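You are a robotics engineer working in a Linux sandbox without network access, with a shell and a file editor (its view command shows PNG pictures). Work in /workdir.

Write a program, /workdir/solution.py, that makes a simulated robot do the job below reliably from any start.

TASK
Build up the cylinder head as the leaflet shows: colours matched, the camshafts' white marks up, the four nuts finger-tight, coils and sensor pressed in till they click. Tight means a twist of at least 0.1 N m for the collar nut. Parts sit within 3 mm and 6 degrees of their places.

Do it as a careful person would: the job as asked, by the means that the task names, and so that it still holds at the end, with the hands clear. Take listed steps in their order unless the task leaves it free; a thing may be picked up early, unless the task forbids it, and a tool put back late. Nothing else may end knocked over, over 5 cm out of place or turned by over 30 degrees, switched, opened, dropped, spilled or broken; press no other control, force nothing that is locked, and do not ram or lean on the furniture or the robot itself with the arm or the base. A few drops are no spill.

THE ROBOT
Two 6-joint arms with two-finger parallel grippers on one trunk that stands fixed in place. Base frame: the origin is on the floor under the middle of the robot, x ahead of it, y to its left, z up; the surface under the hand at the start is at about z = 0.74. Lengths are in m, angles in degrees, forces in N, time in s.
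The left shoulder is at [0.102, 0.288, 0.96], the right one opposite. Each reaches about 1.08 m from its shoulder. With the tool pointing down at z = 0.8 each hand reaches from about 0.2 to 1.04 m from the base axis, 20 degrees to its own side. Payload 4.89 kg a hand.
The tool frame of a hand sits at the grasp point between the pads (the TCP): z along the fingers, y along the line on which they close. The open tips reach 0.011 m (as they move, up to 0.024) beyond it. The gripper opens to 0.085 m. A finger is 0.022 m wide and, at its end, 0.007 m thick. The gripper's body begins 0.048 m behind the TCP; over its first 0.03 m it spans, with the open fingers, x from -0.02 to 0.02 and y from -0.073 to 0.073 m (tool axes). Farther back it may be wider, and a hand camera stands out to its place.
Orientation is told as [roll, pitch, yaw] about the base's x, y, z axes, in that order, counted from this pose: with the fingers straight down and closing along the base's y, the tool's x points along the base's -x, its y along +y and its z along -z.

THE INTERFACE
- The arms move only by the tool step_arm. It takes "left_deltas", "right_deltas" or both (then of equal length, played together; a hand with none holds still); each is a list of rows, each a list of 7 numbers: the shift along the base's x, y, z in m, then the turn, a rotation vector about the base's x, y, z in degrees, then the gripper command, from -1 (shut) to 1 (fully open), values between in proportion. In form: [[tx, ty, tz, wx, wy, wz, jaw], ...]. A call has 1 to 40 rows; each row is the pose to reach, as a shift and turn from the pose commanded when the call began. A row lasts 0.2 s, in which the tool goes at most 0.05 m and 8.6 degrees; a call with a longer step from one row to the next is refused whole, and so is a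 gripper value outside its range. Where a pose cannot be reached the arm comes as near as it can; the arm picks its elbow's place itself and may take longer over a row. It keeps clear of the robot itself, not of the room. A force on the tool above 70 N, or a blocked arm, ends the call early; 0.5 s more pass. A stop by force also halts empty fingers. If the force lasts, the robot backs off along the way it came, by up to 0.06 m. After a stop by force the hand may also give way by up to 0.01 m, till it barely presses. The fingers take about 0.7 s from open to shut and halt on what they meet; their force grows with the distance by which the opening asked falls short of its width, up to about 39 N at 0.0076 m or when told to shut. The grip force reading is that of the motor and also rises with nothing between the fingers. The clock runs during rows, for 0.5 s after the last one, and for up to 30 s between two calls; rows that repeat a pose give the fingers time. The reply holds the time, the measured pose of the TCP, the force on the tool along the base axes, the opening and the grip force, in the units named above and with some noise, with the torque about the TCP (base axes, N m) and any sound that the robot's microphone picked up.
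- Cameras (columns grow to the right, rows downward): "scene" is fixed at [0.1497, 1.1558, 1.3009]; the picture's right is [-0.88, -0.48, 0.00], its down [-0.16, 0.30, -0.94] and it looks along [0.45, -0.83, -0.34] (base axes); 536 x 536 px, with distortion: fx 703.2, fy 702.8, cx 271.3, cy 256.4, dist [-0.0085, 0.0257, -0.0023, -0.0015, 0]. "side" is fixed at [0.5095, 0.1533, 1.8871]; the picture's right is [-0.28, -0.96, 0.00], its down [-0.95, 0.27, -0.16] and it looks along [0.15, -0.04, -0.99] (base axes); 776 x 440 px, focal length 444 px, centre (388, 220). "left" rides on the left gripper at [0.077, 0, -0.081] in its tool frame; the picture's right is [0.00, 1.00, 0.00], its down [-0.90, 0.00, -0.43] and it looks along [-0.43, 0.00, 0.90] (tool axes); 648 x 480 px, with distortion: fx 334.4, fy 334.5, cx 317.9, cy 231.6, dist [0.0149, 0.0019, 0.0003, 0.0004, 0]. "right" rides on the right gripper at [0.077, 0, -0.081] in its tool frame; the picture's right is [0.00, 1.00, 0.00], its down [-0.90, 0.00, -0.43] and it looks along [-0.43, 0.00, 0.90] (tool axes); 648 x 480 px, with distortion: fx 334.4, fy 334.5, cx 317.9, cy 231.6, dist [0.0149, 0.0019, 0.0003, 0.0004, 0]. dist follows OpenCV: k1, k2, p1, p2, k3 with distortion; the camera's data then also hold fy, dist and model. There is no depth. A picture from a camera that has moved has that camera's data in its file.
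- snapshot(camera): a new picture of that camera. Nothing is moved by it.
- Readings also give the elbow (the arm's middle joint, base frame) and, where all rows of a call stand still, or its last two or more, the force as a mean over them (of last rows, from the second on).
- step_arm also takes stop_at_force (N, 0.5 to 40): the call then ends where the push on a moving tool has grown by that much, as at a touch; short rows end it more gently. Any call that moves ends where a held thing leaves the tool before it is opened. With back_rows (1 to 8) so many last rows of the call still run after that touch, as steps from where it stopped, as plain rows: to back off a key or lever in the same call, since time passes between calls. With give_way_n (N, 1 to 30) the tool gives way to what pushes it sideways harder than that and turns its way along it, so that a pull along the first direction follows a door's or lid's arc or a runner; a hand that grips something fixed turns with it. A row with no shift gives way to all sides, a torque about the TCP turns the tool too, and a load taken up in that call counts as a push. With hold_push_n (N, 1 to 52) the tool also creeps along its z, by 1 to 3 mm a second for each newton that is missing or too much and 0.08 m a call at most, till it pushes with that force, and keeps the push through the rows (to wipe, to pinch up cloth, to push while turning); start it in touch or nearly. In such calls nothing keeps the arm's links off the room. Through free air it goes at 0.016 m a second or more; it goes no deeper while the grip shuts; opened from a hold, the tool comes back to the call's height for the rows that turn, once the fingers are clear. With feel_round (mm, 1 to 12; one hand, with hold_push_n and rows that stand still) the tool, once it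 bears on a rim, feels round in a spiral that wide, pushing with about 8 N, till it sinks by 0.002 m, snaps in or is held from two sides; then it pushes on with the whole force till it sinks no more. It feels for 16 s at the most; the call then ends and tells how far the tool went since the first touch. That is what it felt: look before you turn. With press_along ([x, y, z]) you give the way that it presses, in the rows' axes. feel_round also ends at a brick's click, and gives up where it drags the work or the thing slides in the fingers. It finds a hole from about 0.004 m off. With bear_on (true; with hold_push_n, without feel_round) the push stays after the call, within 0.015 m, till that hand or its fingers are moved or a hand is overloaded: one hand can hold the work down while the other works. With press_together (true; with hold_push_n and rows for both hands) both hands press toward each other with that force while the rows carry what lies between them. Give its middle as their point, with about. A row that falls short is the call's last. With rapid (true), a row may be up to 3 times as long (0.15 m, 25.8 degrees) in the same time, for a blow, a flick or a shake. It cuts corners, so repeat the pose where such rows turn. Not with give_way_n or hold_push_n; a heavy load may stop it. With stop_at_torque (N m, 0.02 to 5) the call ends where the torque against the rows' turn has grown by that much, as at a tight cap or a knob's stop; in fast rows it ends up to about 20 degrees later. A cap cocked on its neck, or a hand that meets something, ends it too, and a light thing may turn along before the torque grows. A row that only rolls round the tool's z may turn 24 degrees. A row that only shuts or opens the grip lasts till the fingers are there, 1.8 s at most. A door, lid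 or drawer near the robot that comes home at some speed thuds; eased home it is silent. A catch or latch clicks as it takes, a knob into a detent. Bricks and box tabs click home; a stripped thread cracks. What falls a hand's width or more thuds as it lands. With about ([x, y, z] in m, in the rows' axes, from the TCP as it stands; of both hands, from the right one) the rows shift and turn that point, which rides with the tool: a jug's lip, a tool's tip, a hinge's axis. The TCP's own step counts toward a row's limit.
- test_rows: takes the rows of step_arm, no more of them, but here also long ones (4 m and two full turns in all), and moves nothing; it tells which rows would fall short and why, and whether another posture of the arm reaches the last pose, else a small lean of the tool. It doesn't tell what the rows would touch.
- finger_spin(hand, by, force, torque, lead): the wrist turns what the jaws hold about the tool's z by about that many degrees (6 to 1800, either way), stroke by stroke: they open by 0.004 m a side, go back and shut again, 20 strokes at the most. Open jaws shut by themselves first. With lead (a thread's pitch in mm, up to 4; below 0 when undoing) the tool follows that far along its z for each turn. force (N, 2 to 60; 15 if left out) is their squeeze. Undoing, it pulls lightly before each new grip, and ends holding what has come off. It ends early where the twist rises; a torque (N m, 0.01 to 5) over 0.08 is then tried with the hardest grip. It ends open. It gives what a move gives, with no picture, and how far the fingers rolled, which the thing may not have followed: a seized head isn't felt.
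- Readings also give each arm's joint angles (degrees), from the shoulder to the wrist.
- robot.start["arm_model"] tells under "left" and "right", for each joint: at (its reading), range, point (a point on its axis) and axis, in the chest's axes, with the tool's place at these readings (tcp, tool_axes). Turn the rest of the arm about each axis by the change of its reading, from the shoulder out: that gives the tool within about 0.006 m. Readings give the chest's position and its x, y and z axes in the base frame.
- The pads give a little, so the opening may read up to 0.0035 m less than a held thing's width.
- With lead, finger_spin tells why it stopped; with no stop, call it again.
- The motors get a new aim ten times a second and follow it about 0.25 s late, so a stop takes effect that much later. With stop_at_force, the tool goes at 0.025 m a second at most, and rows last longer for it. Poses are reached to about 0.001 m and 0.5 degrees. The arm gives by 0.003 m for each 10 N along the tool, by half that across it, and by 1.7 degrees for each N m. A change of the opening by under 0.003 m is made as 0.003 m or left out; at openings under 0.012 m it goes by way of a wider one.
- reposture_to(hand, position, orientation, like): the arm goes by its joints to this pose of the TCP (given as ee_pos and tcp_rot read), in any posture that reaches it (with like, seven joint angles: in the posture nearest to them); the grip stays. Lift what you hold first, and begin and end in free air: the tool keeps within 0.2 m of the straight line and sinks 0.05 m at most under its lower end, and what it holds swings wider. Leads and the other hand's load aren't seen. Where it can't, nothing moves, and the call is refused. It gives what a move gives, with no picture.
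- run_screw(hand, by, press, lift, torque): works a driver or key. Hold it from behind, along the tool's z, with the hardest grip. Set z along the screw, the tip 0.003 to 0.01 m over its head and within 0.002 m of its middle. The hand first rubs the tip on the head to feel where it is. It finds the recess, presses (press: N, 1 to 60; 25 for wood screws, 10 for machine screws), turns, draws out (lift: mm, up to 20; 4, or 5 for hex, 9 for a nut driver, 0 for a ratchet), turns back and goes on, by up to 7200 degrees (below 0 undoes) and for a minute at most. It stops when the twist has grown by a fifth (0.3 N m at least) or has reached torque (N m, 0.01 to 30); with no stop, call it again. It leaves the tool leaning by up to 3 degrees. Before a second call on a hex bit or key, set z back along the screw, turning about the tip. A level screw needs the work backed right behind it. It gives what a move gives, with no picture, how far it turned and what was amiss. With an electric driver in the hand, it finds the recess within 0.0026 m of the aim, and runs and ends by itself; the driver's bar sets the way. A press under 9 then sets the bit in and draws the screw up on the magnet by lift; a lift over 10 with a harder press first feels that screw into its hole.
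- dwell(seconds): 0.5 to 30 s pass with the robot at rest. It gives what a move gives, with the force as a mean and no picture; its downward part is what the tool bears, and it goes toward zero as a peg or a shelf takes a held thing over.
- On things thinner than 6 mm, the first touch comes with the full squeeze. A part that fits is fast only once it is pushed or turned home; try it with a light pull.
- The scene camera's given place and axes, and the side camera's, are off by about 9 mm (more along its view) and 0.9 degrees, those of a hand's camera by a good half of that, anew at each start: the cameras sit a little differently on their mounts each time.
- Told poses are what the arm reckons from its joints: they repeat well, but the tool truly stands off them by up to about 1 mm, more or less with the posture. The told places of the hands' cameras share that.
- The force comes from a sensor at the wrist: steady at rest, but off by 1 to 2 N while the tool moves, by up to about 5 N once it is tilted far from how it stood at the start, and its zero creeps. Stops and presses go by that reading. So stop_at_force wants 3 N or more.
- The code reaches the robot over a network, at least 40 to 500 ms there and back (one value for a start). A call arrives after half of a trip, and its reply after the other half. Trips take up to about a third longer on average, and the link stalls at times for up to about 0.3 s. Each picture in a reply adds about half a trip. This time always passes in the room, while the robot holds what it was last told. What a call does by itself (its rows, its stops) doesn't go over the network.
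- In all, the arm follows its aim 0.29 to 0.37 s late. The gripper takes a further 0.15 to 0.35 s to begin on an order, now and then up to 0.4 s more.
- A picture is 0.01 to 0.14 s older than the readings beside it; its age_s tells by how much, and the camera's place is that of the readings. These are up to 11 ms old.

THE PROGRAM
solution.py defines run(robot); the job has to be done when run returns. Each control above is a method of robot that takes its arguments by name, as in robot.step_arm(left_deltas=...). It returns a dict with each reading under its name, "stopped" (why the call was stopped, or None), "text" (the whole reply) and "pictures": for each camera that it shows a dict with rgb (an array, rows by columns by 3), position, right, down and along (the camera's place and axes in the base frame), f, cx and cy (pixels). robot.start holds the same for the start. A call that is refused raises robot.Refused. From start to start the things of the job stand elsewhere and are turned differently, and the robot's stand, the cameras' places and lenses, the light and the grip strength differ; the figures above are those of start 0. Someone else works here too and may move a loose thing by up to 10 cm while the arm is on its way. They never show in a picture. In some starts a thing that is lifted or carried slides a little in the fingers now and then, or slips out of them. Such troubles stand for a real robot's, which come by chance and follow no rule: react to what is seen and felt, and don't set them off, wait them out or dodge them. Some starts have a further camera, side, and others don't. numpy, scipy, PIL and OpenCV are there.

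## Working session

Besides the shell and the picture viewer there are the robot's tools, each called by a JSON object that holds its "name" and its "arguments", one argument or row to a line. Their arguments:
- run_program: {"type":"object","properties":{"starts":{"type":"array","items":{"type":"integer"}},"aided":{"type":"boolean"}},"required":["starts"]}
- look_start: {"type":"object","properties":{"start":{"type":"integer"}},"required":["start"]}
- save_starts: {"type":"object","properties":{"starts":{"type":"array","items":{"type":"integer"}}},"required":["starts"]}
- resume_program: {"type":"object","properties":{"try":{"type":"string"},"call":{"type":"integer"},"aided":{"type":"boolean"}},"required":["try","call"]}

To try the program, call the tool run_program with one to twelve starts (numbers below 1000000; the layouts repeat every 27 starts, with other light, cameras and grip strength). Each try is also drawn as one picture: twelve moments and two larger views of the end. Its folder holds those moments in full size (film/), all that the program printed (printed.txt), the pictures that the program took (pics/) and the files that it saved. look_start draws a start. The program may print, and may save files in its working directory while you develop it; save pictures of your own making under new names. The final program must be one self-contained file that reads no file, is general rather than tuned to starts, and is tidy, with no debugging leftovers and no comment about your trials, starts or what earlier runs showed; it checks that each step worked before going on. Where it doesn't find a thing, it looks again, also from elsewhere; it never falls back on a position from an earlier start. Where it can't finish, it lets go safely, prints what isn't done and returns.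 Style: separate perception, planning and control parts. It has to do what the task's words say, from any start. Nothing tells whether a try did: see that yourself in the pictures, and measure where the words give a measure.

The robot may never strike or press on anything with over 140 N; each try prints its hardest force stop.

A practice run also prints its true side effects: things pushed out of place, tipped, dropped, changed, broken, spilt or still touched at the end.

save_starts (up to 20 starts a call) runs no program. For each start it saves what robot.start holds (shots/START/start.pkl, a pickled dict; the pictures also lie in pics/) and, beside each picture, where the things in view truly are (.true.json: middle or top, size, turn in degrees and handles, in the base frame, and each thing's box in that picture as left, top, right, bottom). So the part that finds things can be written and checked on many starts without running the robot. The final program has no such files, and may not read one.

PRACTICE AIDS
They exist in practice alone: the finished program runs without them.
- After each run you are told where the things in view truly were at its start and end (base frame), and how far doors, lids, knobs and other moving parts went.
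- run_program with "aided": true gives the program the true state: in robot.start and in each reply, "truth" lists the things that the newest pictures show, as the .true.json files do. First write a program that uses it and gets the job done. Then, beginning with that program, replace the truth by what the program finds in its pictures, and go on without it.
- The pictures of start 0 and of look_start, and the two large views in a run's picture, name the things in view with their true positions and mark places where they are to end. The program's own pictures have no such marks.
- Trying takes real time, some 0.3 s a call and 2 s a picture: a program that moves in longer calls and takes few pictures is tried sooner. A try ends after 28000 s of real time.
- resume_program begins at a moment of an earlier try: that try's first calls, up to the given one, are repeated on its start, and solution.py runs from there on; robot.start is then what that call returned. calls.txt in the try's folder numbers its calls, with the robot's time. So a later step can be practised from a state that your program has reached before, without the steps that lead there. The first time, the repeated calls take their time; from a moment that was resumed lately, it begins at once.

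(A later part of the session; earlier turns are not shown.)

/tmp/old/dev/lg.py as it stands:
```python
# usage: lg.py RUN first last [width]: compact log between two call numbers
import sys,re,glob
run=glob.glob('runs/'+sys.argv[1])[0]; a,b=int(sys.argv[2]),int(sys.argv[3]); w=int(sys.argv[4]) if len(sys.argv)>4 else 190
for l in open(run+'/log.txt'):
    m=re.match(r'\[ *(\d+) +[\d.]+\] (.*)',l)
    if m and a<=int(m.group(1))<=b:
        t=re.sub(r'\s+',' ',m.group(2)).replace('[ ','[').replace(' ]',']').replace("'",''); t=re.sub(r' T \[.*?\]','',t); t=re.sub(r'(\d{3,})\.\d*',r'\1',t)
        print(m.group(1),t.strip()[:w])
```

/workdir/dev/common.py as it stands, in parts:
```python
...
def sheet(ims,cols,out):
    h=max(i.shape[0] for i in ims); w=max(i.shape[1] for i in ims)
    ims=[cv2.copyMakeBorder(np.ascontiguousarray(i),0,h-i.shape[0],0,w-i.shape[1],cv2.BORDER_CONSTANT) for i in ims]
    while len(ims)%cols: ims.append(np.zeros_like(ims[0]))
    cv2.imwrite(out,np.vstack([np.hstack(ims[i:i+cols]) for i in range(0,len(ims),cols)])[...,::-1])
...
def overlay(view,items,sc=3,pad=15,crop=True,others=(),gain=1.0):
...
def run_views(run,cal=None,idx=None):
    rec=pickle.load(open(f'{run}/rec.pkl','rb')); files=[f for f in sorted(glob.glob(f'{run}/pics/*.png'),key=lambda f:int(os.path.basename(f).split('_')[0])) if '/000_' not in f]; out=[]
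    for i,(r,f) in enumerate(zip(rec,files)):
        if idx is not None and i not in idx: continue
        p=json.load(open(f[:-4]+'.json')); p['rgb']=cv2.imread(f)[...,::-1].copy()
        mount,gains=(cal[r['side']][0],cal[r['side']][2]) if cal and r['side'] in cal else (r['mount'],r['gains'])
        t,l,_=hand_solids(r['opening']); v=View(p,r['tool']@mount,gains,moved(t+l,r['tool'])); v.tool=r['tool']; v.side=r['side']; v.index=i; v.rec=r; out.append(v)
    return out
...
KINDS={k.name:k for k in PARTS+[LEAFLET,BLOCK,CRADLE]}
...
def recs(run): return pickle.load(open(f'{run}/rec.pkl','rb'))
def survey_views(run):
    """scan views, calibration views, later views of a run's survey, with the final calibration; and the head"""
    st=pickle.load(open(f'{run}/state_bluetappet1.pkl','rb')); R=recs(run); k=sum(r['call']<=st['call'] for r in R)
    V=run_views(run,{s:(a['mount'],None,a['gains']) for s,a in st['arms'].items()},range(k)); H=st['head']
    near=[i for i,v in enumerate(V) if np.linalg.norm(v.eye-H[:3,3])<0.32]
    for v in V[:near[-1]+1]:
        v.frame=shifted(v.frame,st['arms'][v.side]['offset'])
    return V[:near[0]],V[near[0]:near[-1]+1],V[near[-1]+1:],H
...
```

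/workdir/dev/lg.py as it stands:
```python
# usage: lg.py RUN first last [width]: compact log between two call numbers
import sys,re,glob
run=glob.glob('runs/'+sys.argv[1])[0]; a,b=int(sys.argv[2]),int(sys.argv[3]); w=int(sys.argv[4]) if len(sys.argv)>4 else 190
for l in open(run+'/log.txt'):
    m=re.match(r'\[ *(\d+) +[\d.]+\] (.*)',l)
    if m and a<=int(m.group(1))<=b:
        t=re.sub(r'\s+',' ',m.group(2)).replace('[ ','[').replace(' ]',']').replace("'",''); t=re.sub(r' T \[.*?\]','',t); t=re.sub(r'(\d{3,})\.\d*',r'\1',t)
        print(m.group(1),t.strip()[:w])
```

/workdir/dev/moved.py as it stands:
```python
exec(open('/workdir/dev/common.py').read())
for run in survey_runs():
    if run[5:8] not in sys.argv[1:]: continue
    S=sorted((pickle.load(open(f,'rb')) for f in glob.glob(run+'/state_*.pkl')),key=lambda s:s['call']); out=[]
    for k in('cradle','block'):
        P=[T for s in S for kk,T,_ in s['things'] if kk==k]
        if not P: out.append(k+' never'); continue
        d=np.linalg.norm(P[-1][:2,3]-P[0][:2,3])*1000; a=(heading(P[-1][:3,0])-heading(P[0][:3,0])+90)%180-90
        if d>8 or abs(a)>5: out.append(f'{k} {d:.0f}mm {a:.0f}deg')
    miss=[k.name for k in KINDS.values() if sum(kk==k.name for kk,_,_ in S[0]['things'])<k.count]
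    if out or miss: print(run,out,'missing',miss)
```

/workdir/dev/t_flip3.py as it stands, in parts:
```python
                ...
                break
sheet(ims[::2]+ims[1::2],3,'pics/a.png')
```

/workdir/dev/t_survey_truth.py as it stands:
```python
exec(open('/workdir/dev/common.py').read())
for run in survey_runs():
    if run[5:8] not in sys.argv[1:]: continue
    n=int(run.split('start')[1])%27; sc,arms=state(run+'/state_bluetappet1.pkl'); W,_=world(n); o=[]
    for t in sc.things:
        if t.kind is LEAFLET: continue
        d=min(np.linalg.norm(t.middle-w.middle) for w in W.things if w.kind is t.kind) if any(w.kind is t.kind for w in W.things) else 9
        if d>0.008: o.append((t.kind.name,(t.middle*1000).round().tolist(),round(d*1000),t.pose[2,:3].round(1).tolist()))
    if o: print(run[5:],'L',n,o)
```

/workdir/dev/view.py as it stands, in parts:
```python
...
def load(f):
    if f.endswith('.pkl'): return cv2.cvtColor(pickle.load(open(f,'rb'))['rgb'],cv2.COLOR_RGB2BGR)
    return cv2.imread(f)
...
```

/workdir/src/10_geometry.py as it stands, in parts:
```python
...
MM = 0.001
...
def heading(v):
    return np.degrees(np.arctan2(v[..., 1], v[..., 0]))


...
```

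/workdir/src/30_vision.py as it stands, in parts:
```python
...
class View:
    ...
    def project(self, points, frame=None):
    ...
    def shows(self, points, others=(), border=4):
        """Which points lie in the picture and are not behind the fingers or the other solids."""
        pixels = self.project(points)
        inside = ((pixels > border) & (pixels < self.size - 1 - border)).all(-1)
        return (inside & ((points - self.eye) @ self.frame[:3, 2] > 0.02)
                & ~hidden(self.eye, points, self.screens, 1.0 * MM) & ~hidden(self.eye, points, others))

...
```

```bash
cd /workdir && cat > /tmp/q.py <<'E'
exec(open('dev/common.py').read())
ims=[]
for run,p in (('027_start224',(958,351,753)),('027_start229',(725,-420,752)),('027_start226',(638,-138,752))):
    A,C,B,H=survey_views('runs/'+run); p=np.array(p)*MM
    V=[v for v in A+B if v.shows(p[None],[],5)[0]][:3]
    for v in V:
        c=v.project(p[None])[0].astype(int)
        P=cv2.copyMakeBorder(v.raw,150,150,150,150,cv2.BORDER_CONSTANT)[c[1]+90:c[1]+210,c[0]+90:c[0]+210].copy()
        P=cv2.resize(P,None,fx=2,fy=2,interpolation=cv2.INTER_CUBIC); cv2.circle(P,(120,120),40,(255,255,0),1)
        cv2.putText(P,run[-3:]+' '+str(v.index),(3,15),0,0.5,(255,255,0)); ims.append(P)
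sheet(ims,5,'pics/a.png')
E
python3 /tmp/q.py; for r in 226:305:318 227:352:365 228:368:382 233:148:163; do IFS=: read s a b <<< $r; python3 dev/lg.py 027_start$s $a $b 130 | grep -v '^[0-9]* \. ' | tail -8; echo; done
```

```text
307 track nut 1 0.3 57 [-0.08 1.71 0.01 -0.02 0.03 17.18]
313 CANDIDATE nut [468 -418 746] [-0.01 0. 1.] 0.86
317 track nut 2 0.89 114 [-0.31 0.42 0.48 0.04 1.46 -0.31]
317 FOUND nut [467 -417 747] [0. -0. 1.] 0.88 stage 0
317 TROUBLE a nut was not where it had been

353 track nut 1 0.36 57 [-1.59 0.95 0.05 0.05 0.07 -6.15]
360 CANDIDATE nut [538 -315 747] [0. -0.01 1.] 0.88
364 track nut 2 0.95 112 [0.14 -0.26 -0.86 -0.07 0.01 0.36]
364 FOUND nut [538 -316 746] [-0. -0. 1.] 0.92 stage 0
364 TROUBLE a nut was not where it had been

369 track nut 1 0.38 57 [-0.83 1.88 0. 0.05 0.09 23.53]
377 CANDIDATE nut [621 -202 746] [0. -0. 1.] 0.89
381 track nut 2 0.92 113 [-0.35 -0.09 0.18 -0.32 0.34 0.33]
381 FOUND nut [621 -202 746] [0.01 -0.01 1.] 0.91 stage 0
381 TROUBLE a nut was not where it had been

148 track blue tappet 1 0.92 62 [0.86 -0.09 0. 0.13 -0.18 1.24]
148 inspected blue tappet [382 178 751] [-0. 0. 1.]
148 == blue tappet 4 right cost 0.4 final True lean 0 0 to [0. 0. 1.]
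151 track blue tappet 1 0.18 62 [-0.06 0.04 0.06 0.09 -0.05 8.36]
158 CANDIDATE blue tappet [383 179 751] [0.07 0.01 1.] 0.86
162 track blue tappet 2 0.88 124 [-0.58 -0.23 -0.44 -0.54 3.95 1.98]
162 FOUND blue tappet [382 178 751] [0.01 -0. 1.] 0.87 stage 0
162 TROUBLE a blue tappet was not where it had been
```

View /workdir/pics/a.png

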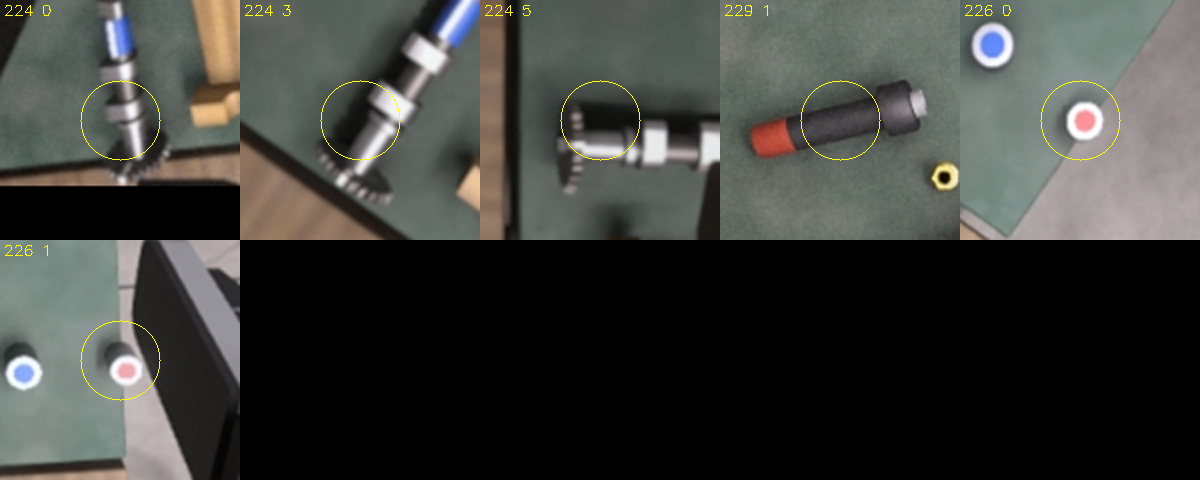

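```bash
cd /workdir && cat > /tmp/q.py <<'E'
exec(open('dev/common.py').read())
ims=[]
for run,call,name,p in (('027_start226',307,'nut',(467,-417,747)),('027_start227',353,'nut',(538,-316,747)),('027_start228',369,'nut',(621,-202,747)),('027_start233',151,'blue tappet',(382,178,752))):
    R=recs('runs/'+run); i=[k for k,r in enumerate(R) if r['call']==call][0]
    v=run_views('runs/'+run,None,[i])[0]; p=np.array(p)*MM
    fs=sorted((pickle.load(open(f,'rb')) for f in glob.glob(f'runs/{run}/state_*.pkl')),key=lambda s:s['call'])
    st=[s for s in fs if s['call']<call][-1]
    T=min((T for k,T,s in st['things'] if k==name),key=lambda T:np.linalg.norm(T[:3,3]-p))
    print(run,T[:3,3]*1000,T[2,:3],heading(T[:3,0]))
    im=overlay(v,[(KINDS[name],T)],sc=4,pad=25); ims.append(im)
sheet(ims,4,'pics/a.png')
E
python3 /tmp/q.py
```

```text
027_start226 [ 468.55 -422.89  740.2 ] [-0.  0.  1.] 26.210055617975602
027_start227 [ 542.64 -317.64  740.  ] [-0. -0.  1.] 41.59019124706725
027_start228 [ 624.78 -205.49  740.25] [-0.  0.  1.] 11.25374364804813
027_start233 [381.99 178.55 739.79] [-0.  0.  1.] -7.612993869901717
```

View /workdir/pics/a.png

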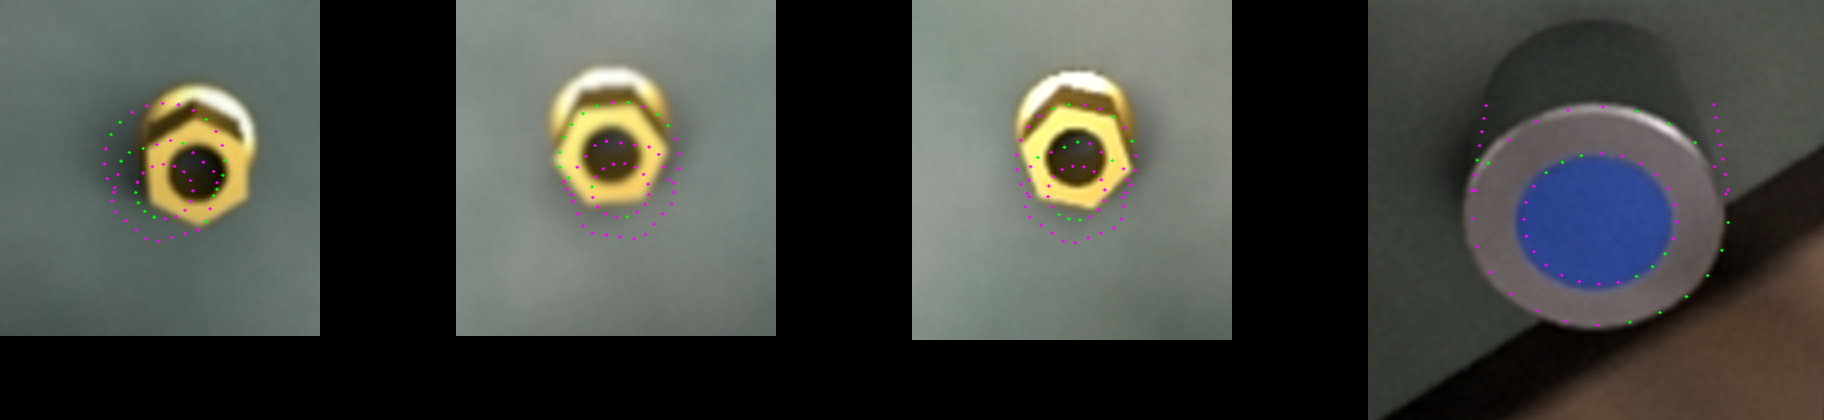

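{"name": "run_program", "arguments": {
  "starts": [234,235,236,237,238,239,240,241,242,243,244,245]
}}

```text
start 234: the program ran to its end; ended at 1712 s after 501 calls; force stops 0; side effects: none; picture: runs/028_start234/film.png
truly, at the start (base frame, m): red-dot tappet middle [0.629, 0.1, 0.752], turned -86.0 degrees; red-dot tappet middle [0.632, -0.012, 0.752], turned -7.0 degrees; red-dot tappet middle [0.693, 0.141, 0.752], turned -35.0 degrees; red-dot tappet middle [0.643, -0.17, 0.752], turned 3.0 degrees; red-band camshaft middle [0.805, 0.135, 0.771], turned -86.0 degrees; blue-dot tappet middle [0.639, 0.166, 0.752], turned -10.0 degrees; blue-dot tappet middle [0.904, -0.017, 0.752], turned -77.0 degrees; blue-dot tappet middle [0.572, 0.014, 0.752], turned -3.0 degrees; blue-dot tappet middle [0.697, 0.038, 0.752], turned -114.0 degrees; blue-band camshaft middle [0.877, 0.141, 0.771], turned -86.0 degrees; bearing bridge middle [0.783, -0.315, 0.75], turned 84.0 degrees; bearing bridge middle [0.906, -0.178, 0.75], turned 171.0 degrees; collar nut middle [0.597, -0.306, 0.747], turned 58.0 degrees; collar nut middle [0.967, -0.3, 0.747], turned 84.0 degrees; collar nut middle [0.901, -0.295, 0.747], turned -91.0 degrees; collar nut middle [0.659, -0.306, 0.747], turned -53.0 degrees
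truly, at the end (base frame, m): red-dot tappet middle [0.729, -0.097, 0.803], turned -52.0 degrees; red-dot tappet middle [0.729, -0.187, 0.803], turned 65.0 degrees; red-dot tappet middle [0.729, -0.153, 0.803], turned -6.0 degrees; red-dot tappet middle [0.729, -0.063, 0.803], turned 86.0 degrees; red-band camshaft middle [0.729, -0.133, 0.829], turned -90.0 degrees; blue-dot tappet middle [0.801, -0.153, 0.803], turned 13.0 degrees; blue-dot tappet middle [0.801, -0.187, 0.803], turned 156.0 degrees; blue-dot tappet middle [0.801, -0.097, 0.803], turned 32.0 degrees; blue-dot tappet middle [0.801, -0.063, 0.803], turned -78.0 degrees; blue-band camshaft middle [0.801, -0.133, 0.829], turned -90.0 degrees; bearing bridge middle [0.765, -0.215, 0.839], turned 90.0 degrees; bearing bridge middle [0.765, -0.035, 0.839], turned 90.0 degrees; collar nut middle [0.705, -0.215, 0.856], turned -122.0 degrees; collar nut middle [0.825, -0.215, 0.856], turned -66.0 degrees; collar nut middle [0.705, -0.035, 0.856], turned -94.0 degrees; collar nut middle [0.825, -0.035, 0.856], turned -29.0 degrees
The cylinder head is built up.

start 235: the program ran to its end; ended at 1962 s after 578 calls; force stops 0; side effects: none; picture: runs/028_start235/film.png
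truly, at the start (base frame, m): red-dot tappet middle [0.751, 0.247, 0.752], turned 63.0 degrees; red-dot tappet middle [0.722, 0.151, 0.752], turned -73.0 degrees; red-dot tappet middle [0.709, -0.038, 0.752], turned -90.0 degrees; red-dot tappet middle [0.682, -0.111, 0.752], turned -58.0 degrees; red-band camshaft middle [0.867, 0.246, 0.771], turned -88.0 degrees; blue-dot tappet middle [0.698, 0.045, 0.752], turned 65.0 degrees; blue-dot tappet middle [0.687, 0.208, 0.752], turned -178.0 degrees; blue-dot tappet middle [0.745, 0.337, 0.752], turned -53.0 degrees; blue-dot tappet middle [0.671, -0.206, 0.752], turned 174.0 degrees; blue-band camshaft middle [0.939, 0.249, 0.771], turned -88.0 degrees; bearing bridge middle [0.971, -0.005, 0.75], turned -121.0 degrees; bearing bridge middle [0.785, -0.412, 0.75], turned 85.0 degrees; collar nut middle [0.756, -0.178, 0.747], turned -3.0 degrees; collar nut middle [0.687, -0.466, 0.747], turned 41.0 degrees; collar nut middle [0.757, -0.269, 0.747], turned -21.0 degrees; collar nut middle [0.717, -0.26, 0.747], turned 63.0 degrees
truly, at the end (base frame, m): red-dot tappet middle [0.779, -0.053, 0.803], turned 0.0 degrees; red-dot tappet middle [0.779, 0.003, 0.803], turned -50.0 degrees; red-dot tappet middle [0.779, 0.037, 0.803], turned 175.0 degrees; red-dot tappet middle [0.779, -0.087, 0.803], turned -118.0 degrees; red-band camshaft middle [0.779, -0.033, 0.829], turned -90.0 degrees; blue-dot tappet middle [0.851, 0.037, 0.803], turned -4.0 degrees; blue-dot tappet middle [0.851, 0.003, 0.803], turned 129.0 degrees; blue-dot tappet middle [0.851, -0.053, 0.803], turned -107.0 degrees; blue-dot tappet middle [0.851, -0.087, 0.803], turned -97.0 degrees; blue-band camshaft middle [0.851, -0.033, 0.829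], turned -90.0 degrees; bearing bridge middle [0.815, -0.115, 0.839], turned 90.0 degrees; bearing bridge middle [0.814, 0.065, 0.839], turned 90.0 degrees; collar nut middle [0.875, 0.065, 0.856], turned 61.0 degrees; collar nut middle [0.755, -0.115, 0.856], turned -62.0 degrees; collar nut middle [0.755, 0.065, 0.856], turned -19.0 degrees; collar nut middle [0.875, -0.115, 0.856], turned 65.0 degrees
The cylinder head is built up.

start 236: the program ran to its end; ended at 1924 s after 556 calls; force stops 0; side effects: none; picture: runs/028_start236/film.png
truly, at the start (base frame, m): red-dot tappet middle [0.722, 0.322, 0.752], turned -168.0 degrees; red-dot tappet middle [0.649, 0.094, 0.752], turned -90.0 degrees; red-dot tappet middle [0.76, 0.274, 0.752], turned -130.0 degrees; red-dot tappet middle [0.679, 0.027, 0.752], turned -5.0 degrees; red-band camshaft middle [0.907, 0.216, 0.771], turned -72.0 degrees; blue-dot tappet middle [0.793, 0.154, 0.752], turned -25.0 degrees; blue-dot tappet middle [0.717, 0.373, 0.752], turned -106.0 degrees; blue-dot tappet middle [0.947, -0.021, 0.752], turned 51.0 degrees; blue-dot tappet middle [0.717, 0.182, 0.752], turned 87.0 degrees; blue-band camshaft middle [0.976, 0.238, 0.771], turned -72.0 degrees; bearing bridge middle [0.768, -0.171, 0.75], turned -91.0 degrees; bearing bridge middle [0.977, -0.193, 0.75], turned -145.0 degrees; collar nut middle [0.695, 0.137, 0.747], turned 15.0 degrees; collar nut middle [0.658, -0.146, 0.747], turned 104.0 degrees; collar nut middle [0.706, -0.39, 0.747], turned -156.0 degrees; collar nut middle [0.709, -0.079, 0.747], turned -173.0 degrees
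truly, at the end (base frame, m): red-dot tappet middle [0.779, -0.053, 0.803], turned 122.0 degrees; red-dot tappet middle [0.779, -0.087, 0.803], turned -164.0 degrees; red-dot tappet middle [0.779, 0.003, 0.803], turned 175.0 degrees; red-dot tappet middle [0.779, 0.037, 0.803], turned -78.0 degrees; red-band camshaft middle [0.779, -0.034, 0.829], turned -90.0 degrees; blue-dot tappet middle [0.851, -0.087, 0.803], turned -154.0 degrees; blue-dot tappet middle [0.851, -0.053, 0.803], turned 161.0 degrees; blue-dot tappet middle [0.851, 0.037, 0.803], turned 120.0 degrees; blue-dot tappet middle [0.851, 0.003, 0.803], turned 35.0 degrees; blue-band camshaft middle [0.851, -0.034, 0.829], turned -90.0 degrees; bearing bridge middle [0.816, -0.115, 0.839], turned 90.0 degrees; bearing bridge middle [0.816, 0.065, 0.839], turned -90.0 degrees; collar nut middle [0.875, -0.115, 0.856], turned -10.0 degrees; collar nut middle [0.755, 0.065, 0.856], turned 103.0 degrees; collar nut middle [0.755, -0.115, 0.856], turned -153.0 degrees; collar nut middle [0.875, 0.065, 0.856], turned 153.0 degrees
The cylinder head is built up.

start 237: the program ran to its end; ended at 2036 s after 608 calls; force stops 0; side effects: none; picture: runs/028_start237/film.png
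truly, at the start (base frame, m): red-dot tappet middle [0.644, 0.053, 0.752], turned 111.0 degrees; red-dot tappet middle [0.999, 0.161, 0.752], turned -172.0 degrees; red-dot tappet middle [1.001, 0.09, 0.752], turned 64.0 degrees; red-dot tappet middle [0.735, 0.132, 0.752], turned 174.0 degrees; red-band camshaft middle [0.854, 0.192, 0.771], turned -90.0 degrees; blue-dot tappet middle [0.975, -0.037, 0.752], turned -69.0 degrees; blue-dot tappet middle [0.668, 0.169, 0.752], turned -175.0 degrees; blue-dot tappet middle [0.737, 0.219, 0.752], turned 97.0 degrees; blue-dot tappet middle [0.745, 0.294, 0.752], turned -100.0 degrees; blue-band camshaft middle [0.926, 0.192, 0.771], turned -90.0 degrees; bearing bridge middle [0.793, -0.524, 0.75], turned 36.0 degrees; bearing bridge middle [0.868, -0.268, 0.75], turned 141.0 degrees; collar nut middle [0.754, -0.262, 0.747], turned -158.0 degrees; collar nut middle [0.971, -0.371, 0.747], turned 65.0 degrees; collar nut middle [0.629, -0.129, 0.747], turned -59.0 degrees; collar nut middle [1.028, -0.362, 0.747], turned 174.0 degrees
truly, at the end (base frame, m): red-dot tappet middle [0.779, -0.013, 0.803], turned -180.0 degrees; red-dot tappet middle [0.779, -0.103, 0.803], turned 138.0 degrees; red-dot tappet middle [0.779, -0.047, 0.803], turned 84.0 degrees; red-dot tappet middle [0.779, -0.137, 0.803], turned -131.0 degrees; red-band camshaft middle [0.779, -0.082, 0.829], turned -90.0 degrees; blue-dot tappet middle [0.851, -0.103, 0.803], turned -5.0 degrees; blue-dot tappet middle [0.851, -0.013, 0.803], turned -113.0 degrees; blue-dot tappet middle [0.851, -0.137, 0.803], turned -21.0 degrees; blue-dot tappet middle [0.851, -0.047, 0.803], turned 176.0 degrees; blue-band camshaft middle [0.851, -0.083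, 0.829], turned -90.0 degrees; bearing bridge middle [0.816, -0.165, 0.839], turned 90.0 degrees; bearing bridge middle [0.815, 0.015, 0.839], turned 90.0 degrees; collar nut middle [0.755, 0.015, 0.856], turned -138.0 degrees; collar nut middle [0.875, -0.165, 0.856], turned 92.0 degrees; collar nut middle [0.875, 0.015, 0.856], turned -55.0 degrees; collar nut middle [0.755, -0.165, 0.856], turned 177.0 degrees
The cylinder head is built up.

start 238: the program ran to its end; ended at 1660 s after 485 calls; force stops 0; side effects: none; picture: runs/028_start238/film.png
truly, at the start (base frame, m): red-dot tappet middle [0.588, 0.263, 0.752], turned 27.0 degrees; red-dot tappet middle [0.563, 0.035, 0.752], turned -119.0 degrees; red-dot tappet middle [0.541, 0.314, 0.752], turned 17.0 degrees; red-dot tappet middle [0.58, 0.402, 0.752], turned -95.0 degrees; red-band camshaft middle [0.778, 0.303, 0.771], turned -104.0 degrees; blue-dot tappet middle [0.605, 0.209, 0.752], turned -113.0 degrees; blue-dot tappet middle [0.661, 0.215, 0.752], turned -49.0 degrees; blue-dot tappet middle [0.644, 0.294, 0.752], turned -88.0 degrees; blue-dot tappet middle [0.552, 0.093, 0.752], turned -107.0 degrees; blue-band camshaft middle [0.9, 0.242, 0.759], turned 81.0 degrees; bearing bridge middle [0.86, -0.033, 0.75], turned -158.0 degrees; bearing bridge middle [0.906, -0.35, 0.75], turned -179.0 degrees; collar nut middle [0.676, -0.368, 0.747], turned -135.0 degrees; collar nut middle [0.567, -0.385, 0.747], turned 25.0 degrees; collar nut middle [0.879, -0.186, 0.747], turned -73.0 degrees; collar nut middle [0.763, -0.39, 0.747], turned 128.0 degrees
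truly, at the end (base frame, m): red-dot tappet middle [0.679, -0.037, 0.803], turned -60.0 degrees; red-dot tappet middle [0.679, 0.087, 0.803], turned 173.0 degrees; red-dot tappet middle [0.679, 0.053, 0.803], turned -40.0 degrees; red-dot tappet middle [0.679, -0.003, 0.803], turned -172.0 degrees; red-band camshaft middle [0.679, 0.016, 0.829], turned -90.0 degrees; blue-dot tappet middle [0.751, 0.053, 0.803], turned -173.0 degrees; blue-dot tappet middle [0.751, -0.037, 0.803], turned -133.0 degrees; blue-dot tappet middle [0.751, -0.003, 0.803], turned -150.0 degrees; blue-dot tappet middle [0.751, 0.087, 0.803], turned 179.0 degrees; blue-band camshaft middle [0.751, 0.017, 0.829], turned -90.0 degrees; bearing bridge middle [0.716, 0.115, 0.839], turned -90.0 degrees; bearing bridge middle [0.715, -0.065, 0.839], turned 90.0 degrees; collar nut middle [0.655, 0.115, 0.856], turned -138.0 degrees; collar nut middle [0.775, -0.065, 0.856], turned 34.0 degrees; collar nut middle [0.775, 0.115, 0.856], turned -41.0 degrees; collar nut middle [0.655, -0.065, 0.856], turned 162.0 degrees
The cylinder head is built up.

start 239: the program ran to its end; ended at 1926 s after 533 calls; force stops 0; side effects: none; picture: runs/028_start239/film.png
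truly, at the start (base frame, m): red-dot tappet middle [0.666, 0.254, 0.752], turned -42.0 degrees; red-dot tappet middle [0.732, 0.269, 0.752], turned -85.0 degrees; red-dot tappet middle [0.927, 0.094, 0.752], turned 24.0 degrees; red-dot tappet middle [0.665, 0.162, 0.752], turned 2.0 degrees; red-band camshaft middle [0.855, 0.301, 0.771], turned -96.0 degrees; blue-dot tappet middle [0.629, 0.395, 0.752], turned -7.0 degrees; blue-dot tappet middle [0.629, -0.015, 0.752], turned -124.0 degrees; blue-dot tappet middle [0.754, 0.408, 0.752], turned 40.0 degrees; blue-dot tappet middle [0.835, -0.158, 0.752], turned -75.0 degrees; blue-band camshaft middle [0.927, 0.293, 0.771], turned -96.0 degrees; bearing bridge middle [0.729, -0.407, 0.75], turned -56.0 degrees; bearing bridge middle [0.947, -0.099, 0.75], turned 147.0 degrees; collar nut middle [0.737, -0.185, 0.747], turned 14.0 degrees; collar nut middle [0.87, -0.234, 0.747], turned 118.0 degrees; collar nut middle [0.702, 0.076, 0.747], turned 32.0 degrees; collar nut middle [0.706, -0.294, 0.747], turned -166.0 degrees
truly, at the end (base frame, m): red-dot tappet middle [0.779, -0.003, 0.803], turned -92.0 degrees; red-dot tappet middle [0.779, 0.053, 0.803], turned -137.0 degrees; red-dot tappet middle [0.779, 0.087, 0.803], turned 117.0 degrees; red-dot tappet middle [0.779, -0.037, 0.803], turned 61.0 degrees; red-band camshaft middle [0.779, 0.016, 0.829], turned -90.0 degrees; blue-dot tappet middle [0.851, -0.003, 0.803], turned -128.0 degrees; blue-dot tappet middle [0.851, -0.037, 0.803], turned -48.0 degrees; blue-dot tappet middle [0.851, 0.053, 0.803], turned -34.0 degrees; blue-dot tappet middle [0.851, 0.087, 0.803], turned -2.0 degrees; blue-band camshaft middle [0.851, 0.017, 0.829], turned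 -90.0 degrees; bearing bridge middle [0.816, 0.115, 0.839], turned -90.0 degrees; bearing bridge middle [0.814, -0.066, 0.839], turned 90.0 degrees; collar nut middle [0.755, 0.115, 0.856], turned 13.0 degrees; collar nut middle [0.875, -0.065, 0.856], turned 123.0 degrees; collar nut middle [0.875, 0.115, 0.856], turned 5.0 degrees; collar nut middle [0.755, -0.065, 0.856], turned -154.0 degrees
The cylinder head is built up.

start 240: the program ran to its end; ended at 1816 s after 519 calls; force stops 0; side effects: none; picture: runs/028_start240/film.png
truly, at the start (base frame, m): red-dot tappet middle [0.591, 0.109, 0.752], turned 178.0 degrees; red-dot tappet middle [0.561, 0.257, 0.752], turned -144.0 degrees; red-dot tappet middle [0.608, -0.27, 0.752], turned 178.0 degrees; red-dot tappet middle [0.538, 0.021, 0.752], turned 39.0 degrees; red-band camshaft middle [0.751, 0.15, 0.771], turned -91.0 degrees; blue-dot tappet middle [0.566, -0.089, 0.752], turned -39.0 degrees; blue-dot tappet middle [0.655, 0.059, 0.752], turned -72.0 degrees; blue-dot tappet middle [0.531, -0.038, 0.752], turned -176.0 degrees; blue-dot tappet middle [0.555, -0.261, 0.752], turned -89.0 degrees; blue-band camshaft middle [0.899, 0.071, 0.759], turned -87.0 degrees; bearing bridge middle [0.844, -0.344, 0.75], turned -70.0 degrees; bearing bridge middle [0.854, -0.137, 0.75], turned -175.0 degrees; collar nut middle [0.533, -0.448, 0.747], turned -56.0 degrees; collar nut middle [0.618, -0.484, 0.747], turned -126.0 degrees; collar nut middle [0.741, -0.34, 0.747], turned 154.0 degrees; collar nut middle [0.655, -0.292, 0.747], turned -93.0 degrees
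truly, at the end (base frame, m): red-dot tappet middle [0.679, -0.097, 0.803], turned -152.0 degrees; red-dot tappet middle [0.679, -0.153, 0.803], turned -130.0 degrees; red-dot tappet middle [0.679, -0.063, 0.803], turned -102.0 degrees; red-dot tappet middle [0.679, -0.187, 0.803], turned 104.0 degrees; red-band camshaft middle [0.679, -0.132, 0.829], turned -90.0 degrees; blue-dot tappet middle [0.751, -0.063, 0.803], turned 39.0 degrees; blue-dot tappet middle [0.751, -0.187, 0.803], turned -15.0 degrees; blue-dot tappet middle [0.751, -0.097, 0.803], turned -146.0 degrees; blue-dot tappet middle [0.751, -0.153, 0.803], turned -34.0 degrees; blue-band camshaft middle [0.751, -0.133, 0.829], turned -90.0 degrees; bearing bridge middle [0.716, -0.215, 0.839], turned -90.0 degrees; bearing bridge middle [0.715, -0.035, 0.839], turned 90.0 degrees; collar nut middle [0.775, -0.215, 0.856], turned -25.0 degrees; collar nut middle [0.655, -0.215, 0.856], turned -94.0 degrees; collar nut middle [0.655, -0.035, 0.856], turned 145.0 degrees; collar nut middle [0.775, -0.035, 0.856], turned -25.0 degrees
The cylinder head is built up.

start 241: the program ran to its end; ended at 2101 s after 626 calls; force stops 1, the hardest at 70 N; side effects: none; picture: runs/028_start241/film.png
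truly, at the start (base frame, m): red-dot tappet middle [0.611, 0.01, 0.752], turned -36.0 degrees; red-dot tappet middle [0.656, 0.06, 0.752], turned 140.0 degrees; red-dot tappet middle [0.707, -0.034, 0.752], turned -9.0 degrees; red-dot tappet middle [0.996, 0.019, 0.752], turned 13.0 degrees; red-band camshaft middle [1.006, 0.194, 0.759], turned 84.0 degrees; blue-dot tappet middle [0.729, 0.316, 0.752], turned 109.0 degrees; blue-dot tappet middle [0.663, 0.157, 0.752], turned 100.0 degrees; blue-dot tappet middle [0.617, 0.291, 0.752], turned 151.0 degrees; blue-dot tappet middle [0.615, -0.138, 0.752], turned 37.0 degrees; blue-band camshaft middle [0.805, 0.39, 0.758], turned 171.0 degrees; bearing bridge middle [0.865, -0.205, 0.75], turned -90.0 degrees; bearing bridge middle [0.737, -0.24, 0.75], turned 1.0 degrees; collar nut middle [0.655, -0.42, 0.747], turned -153.0 degrees; collar nut middle [0.667, -0.17, 0.747], turned -80.0 degrees; collar nut middle [0.604, -0.217, 0.747], turned 136.0 degrees; collar nut middle [0.963, -0.261, 0.747], turned -162.0 degrees
truly, at the end (base frame, m): red-dot tappet middle [0.779, 0.003, 0.803], turned -61.0 degrees; red-dot tappet middle [0.779, -0.087, 0.803], turned 77.0 degrees; red-dot tappet middle [0.779, 0.037, 0.803], turned -103.0 degrees; red-dot tappet middle [0.779, -0.053, 0.803], turned -61.0 degrees; red-band camshaft middle [0.779, -0.033, 0.829], turned -90.0 degrees; blue-dot tappet middle [0.851, 0.003, 0.803], turned 44.0 degrees; blue-dot tappet middle [0.851, -0.087, 0.803], turned 156.0 degrees; blue-dot tappet middle [0.851, -0.053, 0.803], turned 173.0 degrees; blue-dot tappet middle [0.851, 0.037, 0.803], turned -62.0 degrees; blue-band camshaft middle [0.851, -0.033, 0.829], turned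 -90.0 degrees; bearing bridge middle [0.816, 0.065, 0.839], turned -90.0 degrees; bearing bridge middle [0.816, -0.115, 0.839], turned -90.0 degrees; collar nut middle [0.755, -0.115, 0.856], turned -149.0 degrees; collar nut middle [0.875, 0.065, 0.856], turned -54.0 degrees; collar nut middle [0.875, -0.115, 0.856], turned 5.0 degrees; collar nut middle [0.755, 0.065, 0.856], turned -152.0 degrees
The cylinder head is built up.

start 242: the program ran to its end; ended at 2165 s after 658 calls; force stops 0; side effects: none; picture: runs/028_start242/film.png
truly, at the start (base frame, m): red-dot tappet middle [0.503, 0.147, 0.752], turned -74.0 degrees; red-dot tappet middle [0.646, 0.148, 0.752], turned -150.0 degrees; red-dot tappet middle [0.489, 0.203, 0.752], turned 82.0 degrees; red-dot tappet middle [0.488, 0.004, 0.752], turned -44.0 degrees; red-band camshaft middle [0.746, 0.24, 0.771], turned -94.0 degrees; blue-dot tappet middle [0.573, 0.265, 0.752], turned 75.0 degrees; blue-dot tappet middle [0.804, 0.056, 0.752], turned -129.0 degrees; blue-dot tappet middle [0.515, 0.335, 0.752], turned -72.0 degrees; blue-dot tappet middle [0.613, 0.348, 0.752], turned 50.0 degrees; blue-band camshaft middle [0.818, 0.235, 0.771], turned -94.0 degrees; bearing bridge middle [0.803, -0.132, 0.75], turned 177.0 degrees; bearing bridge middle [0.554, -0.008, 0.75], turned -16.0 degrees; collar nut middle [0.849, 0.001, 0.747], turned -18.0 degrees; collar nut middle [0.789, -0.444, 0.747], turned 178.0 degrees; collar nut middle [0.854, -0.421, 0.747], turned 33.0 degrees; collar nut middle [0.501, -0.273, 0.747], turned -36.0 degrees
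truly, at the end (base frame, m): red-dot tappet middle [0.629, 0.003, 0.803], turned -57.0 degrees; red-dot tappet middle [0.629, 0.037, 0.803], turned -99.0 degrees; red-dot tappet middle [0.629, -0.053, 0.803], turned 98.0 degrees; red-dot tappet middle [0.629, -0.087, 0.803], turned 22.0 degrees; red-band camshaft middle [0.629, -0.033, 0.829], turned -90.0 degrees; blue-dot tappet middle [0.701, -0.087, 0.803], turned 114.0 degrees; blue-dot tappet middle [0.701, 0.037, 0.803], turned -60.0 degrees; blue-dot tappet middle [0.701, -0.053, 0.803], turned -57.0 degrees; blue-dot tappet middle [0.701, 0.003, 0.803], turned 52.0 degrees; blue-band camshaft middle [0.701, -0.032, 0.829], turned -90.0 degrees; bearing bridge middle [0.664, 0.065, 0.839], turned 90.0 degrees; bearing bridge middle [0.665, -0.115, 0.839], turned -90.0 degrees; collar nut middle [0.725, 0.065, 0.856], turned -11.0 degrees; collar nut middle [0.725, -0.115, 0.856], turned 29.0 degrees; collar nut middle [0.605, -0.115, 0.856], turned 27.0 degrees; collar nut middle [0.605, 0.065, 0.856], turned -19.0 degrees
The cylinder head is built up.

start 243: the program ran to its end; ended at 1525 s after 449 calls; force stops 0; side effects: none; picture: runs/028_start243/film.png
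truly, at the start (base frame, m): red-dot tappet middle [0.651, 0.185, 0.752], turned 75.0 degrees; red-dot tappet middle [0.661, 0.016, 0.752], turned 11.0 degrees; red-dot tappet middle [0.622, 0.405, 0.752], turned 56.0 degrees; red-dot tappet middle [0.704, 0.218, 0.752], turned -57.0 degrees; red-band camshaft middle [0.783, 0.305, 0.771], turned -89.0 degrees; blue-dot tappet middle [0.682, 0.331, 0.752], turned 171.0 degrees; blue-dot tappet middle [0.593, 0.116, 0.752], turned -51.0 degrees; blue-dot tappet middle [0.635, -0.077, 0.752], turned -2.0 degrees; blue-dot tappet middle [0.626, 0.353, 0.752], turned -116.0 degrees; blue-band camshaft middle [0.855, 0.306, 0.771], turned -89.0 degrees; bearing bridge middle [0.79, -0.2, 0.75], turned -98.0 degrees; bearing bridge middle [1.009, -0.29, 0.75], turned 139.0 degrees; collar nut middle [0.636, -0.193, 0.747], turned -139.0 degrees; collar nut middle [0.925, 0.041, 0.747], turned -25.0 degrees; collar nut middle [0.932, -0.07, 0.747], turned -103.0 degrees; collar nut middle [0.87, -0.365, 0.747], turned -38.0 degrees
truly, at the end (base frame, m): red-dot tappet middle [0.729, -0.037, 0.803], turned -1.0 degrees; red-dot tappet middle [0.729, 0.087, 0.803], turned -80.0 degrees; red-dot tappet middle [0.729, -0.003, 0.803], turned -21.0 degrees; red-dot tappet middle [0.729, 0.053, 0.803], turned -110.0 degrees; red-band camshaft middle [0.729, 0.017, 0.829], turned -90.0 degrees; blue-dot tappet middle [0.801, 0.053, 0.803], turned 106.0 degrees; blue-dot tappet middle [0.801, -0.037, 0.803], turned -125.0 degrees; blue-dot tappet middle [0.801, 0.087, 0.803], turned -64.0 degrees; blue-dot tappet middle [0.801, -0.003, 0.803], turned -173.0 degrees; blue-band camshaft middle [0.801, 0.016, 0.829], turned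 -90.0 degrees; bearing bridge middle [0.765, 0.115, 0.839], turned -90.0 degrees; bearing bridge middle [0.765, -0.066, 0.839], turned 90.0 degrees; collar nut middle [0.825, -0.065, 0.856], turned -145.0 degrees; collar nut middle [0.825, 0.115, 0.856], turned -57.0 degrees; collar nut middle [0.705, 0.115, 0.856], turned -137.0 degrees; collar nut middle [0.705, -0.065, 0.856], turned -146.0 degrees
The cylinder head is built up.

start 244: the program ran to its end; ended at 2497 s after 689 calls; force stops 0; side effects: none; picture: runs/028_start244/film.png
truly, at the start (base frame, m): red-dot tappet middle [0.542, 0.276, 0.752], turned -25.0 degrees; red-dot tappet middle [0.61, 0.11, 0.752], turned -70.0 degrees; red-dot tappet middle [0.584, 0.052, 0.752], turned -17.0 degrees; red-dot tappet middle [0.536, -0.08, 0.752], turned -82.0 degrees; red-band camshaft middle [0.857, 0.05, 0.759], turned -83.0 degrees; blue-dot tappet middle [0.649, 0.198, 0.752], turned 85.0 degrees; blue-dot tappet middle [0.547, 0.175, 0.752], turned 150.0 degrees; blue-dot tappet middle [0.585, -0.014, 0.752], turned -172.0 degrees; blue-dot tappet middle [0.521, 0.022, 0.752], turned -6.0 degrees; blue-band camshaft middle [0.789, 0.338, 0.764], turned 3.0 degrees; bearing bridge middle [0.795, -0.195, 0.75], turned 125.0 degrees; bearing bridge middle [0.59, -0.277, 0.75], turned -5.0 degrees; collar nut middle [0.665, -0.137, 0.747], turned 38.0 degrees; collar nut middle [0.642, -0.372, 0.747], turned 47.0 degrees; collar nut middle [0.881, -0.095, 0.747], turned 162.0 degrees; collar nut middle [0.686, -0.178, 0.747], turned -119.0 degrees
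truly, at the end (base frame, m): red-dot tappet middle [0.679, -0.037, 0.803], turned -110.0 degrees; red-dot tappet middle [0.679, -0.003, 0.803], turned -111.0 degrees; red-dot tappet middle [0.679, 0.053, 0.803], turned -39.0 degrees; red-dot tappet middle [0.679, 0.087, 0.803], turned -135.0 degrees; red-band camshaft middle [0.679, 0.017, 0.829], turned -90.0 degrees; blue-dot tappet middle [0.751, -0.037, 0.803], turned 6.0 degrees; blue-dot tappet middle [0.751, -0.003, 0.803], turned 106.0 degrees; blue-dot tappet middle [0.751, 0.087, 0.803], turned 124.0 degrees; blue-dot tappet middle [0.751, 0.053, 0.803], turned -46.0 degrees; blue-band camshaft middle [0.751, 0.017, 0.829], turned -90.0 degrees; bearing bridge middle [0.714, 0.114, 0.839], turned 90.0 degrees; bearing bridge middle [0.715, -0.065, 0.839], turned 90.0 degrees; collar nut middle [0.775, 0.115, 0.856], turned 127.0 degrees; collar nut middle [0.655, -0.065, 0.856], turned 42.0 degrees; collar nut middle [0.655, 0.115, 0.856], turned 164.0 degrees; collar nut middle [0.775, -0.065, 0.856], turned 174.0 degrees
The cylinder head is built up.

start 245: the program ran to its end; ended at 1648 s after 509 calls; force stops 0; side effects: none; picture: runs/028_start245/film.png
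truly, at the start (base frame, m): red-dot tappet middle [0.591, 0.15, 0.752], turned -64.0 degrees; red-dot tappet middle [0.605, 0.372, 0.752], turned 95.0 degrees; red-dot tappet middle [0.581, 0.063, 0.752], turned -126.0 degrees; red-dot tappet middle [0.598, 0.286, 0.752], turned 43.0 degrees; red-band camshaft middle [0.809, 0.263, 0.771], turned -89.0 degrees; blue-dot tappet middle [0.688, 0.268, 0.752], turned -22.0 degrees; blue-dot tappet middle [1.057, 0.239, 0.752], turned 59.0 degrees; blue-dot tappet middle [0.651, 0.041, 0.752], turned 5.0 degrees; blue-dot tappet middle [0.701, 0.129, 0.752], turned 38.0 degrees; blue-band camshaft middle [0.881, 0.263, 0.771], turned -89.0 degrees; bearing bridge middle [0.929, -0.185, 0.75], turned 165.0 degrees; bearing bridge middle [0.613, -0.091, 0.75], turned 128.0 degrees; collar nut middle [0.775, -0.24, 0.747], turned -31.0 degrees; collar nut middle [0.842, -0.237, 0.747], turned -179.0 degrees; collar nut middle [0.742, -0.429, 0.747], turned -39.0 degrees; collar nut middle [0.686, -0.479, 0.747], turned 129.0 degrees
truly, at the end (base frame, m): red-dot tappet middle [0.729, -0.087, 0.803], turned -147.0 degrees; red-dot tappet middle [0.729, -0.053, 0.803], turned 25.0 degrees; red-dot tappet middle [0.729, 0.037, 0.803], turned 169.0 degrees; red-dot tappet middle [0.729, 0.003, 0.803], turned -20.0 degrees; red-band camshaft middle [0.729, -0.033, 0.829], turned -90.0 degrees; blue-dot tappet middle [0.801, 0.003, 0.803], turned -88.0 degrees; blue-dot tappet middle [0.801, -0.053, 0.803], turned 13.0 degrees; blue-dot tappet middle [0.801, 0.037, 0.803], turned -77.0 degrees; blue-dot tappet middle [0.801, -0.087, 0.803], turned 2.0 degrees; blue-band camshaft middle [0.801, -0.033, 0.829], turned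 -90.0 degrees; bearing bridge middle [0.765, -0.115, 0.839], turned 90.0 degrees; bearing bridge middle [0.765, 0.065, 0.839], turned 90.0 degrees; collar nut middle [0.825, 0.065, 0.856], turned -24.0 degrees; collar nut middle [0.705, 0.065, 0.856], turned -170.0 degrees; collar nut middle [0.825, -0.115, 0.856], turned -24.0 degrees; collar nut middle [0.705, -0.115, 0.856], turned 148.0 degrees
The cylinder head is built up.
```

```bash
cd /workdir; python3 dev/sum.py 028 | grep -v '^$' | cut -c1-330; python3 dev/moved.py 028; python3 dev/t_survey_truth.py 028
```

```text
===== 028_start234 layout 18
 #coil 2: <501> real time 1478 cpu 111
===== 028_start235 layout 19
 #blue tappet 3: <89> SLID [0.36 -0.04 2.76 0.05 2.27 0.]
 #red tappet 3: <153> SLIP <169> FOUND red tappet [684 34 752] [0.02 -0.01 1.] 0.76 stage 0
 #bridge 2: <278> SLIP <290> FOUND bridge [783 181 750] [-0.01 0. 1.] 0.86 stage 0 <299> SLIP <311> FOUND bridge [715 131 749] [-0.01 0. 1.] 0.86 stage 0
 #nut 4: <408> SLIP <420> FOUND nut [712 -283 747] [-0. 0.01 1.] 0.89 stage 0 <430> SLID [0.61 0.01 2.42 0.08 -0.74 -0.06]
 #coil 2: <578> real time 1624 cpu 138
===== 028_start236 layout 20
 #nut 2: <360> FOUND nut [657 -145 747.] [-0.02 0.02 1.] 0.8 stage 0 <377> FELT ROUND [-0.43 0.12 8.78] [1.1 -0.1 0.4] True
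 #coil 2: <556> real time 1608 cpu 151
===== 028_start237 layout 21
 #blue tappet 1: <62> FELT ROUND [-1.01 0.2 -0.09] [1. 0.2 0.2] True
 #red tappet 4: <226> FOUND red tappet [1000 236 751] [0.03 0. 1.] 0.71 stage 0
 #coil 2: <608> real time 1684 cpu 160
===== 028_start238 layout 22
 #nut 3: <318> FOUND nut [566 -385 747] [0. -0.01 1.] 0.87 stage 0
 #coil 2: <485> real time 1391 cpu 90
===== 028_start239 layout 23
 #blue tappet 4: <109> SLIP <121> FOUND blue tappet [747 308 751] [-0. -0. 1.] 0.79 stage 0
 #bridge 2: <292> FELT ROUND [-1.57 -1.11 1.25] [2.4 0.1 -2.1] True
 #sensor: <393> SLIP <405> FOUND sensor [703 -137 751] [-1. -0.02 -0.] 0.74 stage 0 <418> SLID [-0.74 0.08 1.51 0.16 -2.14 -0.02]
 #coil 2: <533> real time 1555 cpu 119
===== 028_start240 layout 24
 #red tappet 1: <131> FOUND red tappet [544 -218 752] [0.01 -0.01 1.] 0.84 stage 0
 #coil 2: <519> real time 1519 cpu 99
===== 028_start241 layout 25
 #blue tappet 1: <63> FOUND blue tappet [695 -89 752] [-0. 0.01 1.] 0.86 stage 0
 #blue camshaft: <264> SLID [-0.92 0.11 1.13 -0.03 -1.97 0.22]
 #bridge 2: <346>  w 20 42 the right tool went since the first touch: [-0.0027, -0.0005, -0.0012] | stops so far: 1, the hardest at 70 N | stopped i <346> FELT ROUND [-2.61 -0.7 -0.23] [-3.1 0.3 0.6] False
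 #nut 1: <369> FOUND nut [666 -169 747] [-0.02 0.02 1.] 0.91 stage 0
 #nut 3: <425> FOUND nut [604 -217 747] [-0.01 0. 1.] 0.87 stage 0
 #sensor: <502> FELT ROUND [1.06 0.16 1.34] [-1.8 -1.4 -0.2] True
 #coil 2: <626> real time 1765 cpu 180
===== 028_start242 layout 26
 #blue tappet 1: <81> FOUND blue tappet [789 2.5 751] [0. 0. 1.] 0.65 stage 0
 #blue tappet 3: <130> FELT ROUND [-0.61 -0.87 1.29] [0.2 0.1 0.3] True
 #blue camshaft: <331> TRUE UP 3.15413005165454 stroke 3.2 opening 0.0234 leans [24. 20]
 #sensor: <454> SLIP <482> FOUND sensor [571 -34 762] [-0. 0. 1.] 0.67 stage 1
 #coil 1: <543> SLIP <555> FOUND coil [932 -15 753] [1. -0. 0.06] 0.66 stage 0
 #coil 2: <658> real time 1778 cpu 209
===== 028_start243 layout 0
 #bridge 2: <259> FELT ROUND [0.31 -0.7 1.15] [-0.6 0.2 1.8] True
 #coil 2: <449> real time 1263 cpu 77
===== 028_start244 layout 1
 #blue tappet 3: <116> FOUND blue tappet [534 116 752] [0.01 0.01 1.] 0.86 stage 0
 #red tappet 3: <195> SLID [0.17 -0. 2.52 -0. 0.38 -0.08] <250> FOUND red tappet [544 74 751] [-0. -0.01 -1.] 0.81 stage 0
 #red tappet 4: <322> FOUND red tappet [604 232 752] [1. 0. 0.02] 0.73 stage 0
 #coil 2: <689> real time 2022 cpu 251
===== 028_start245 layout 2
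 #nut 1: <319> FELT ROUND [0.18 0.49 8.18] [0.2 0.2 0.4] True
 #coil 2: <509> real time 1355 cpu 91
```

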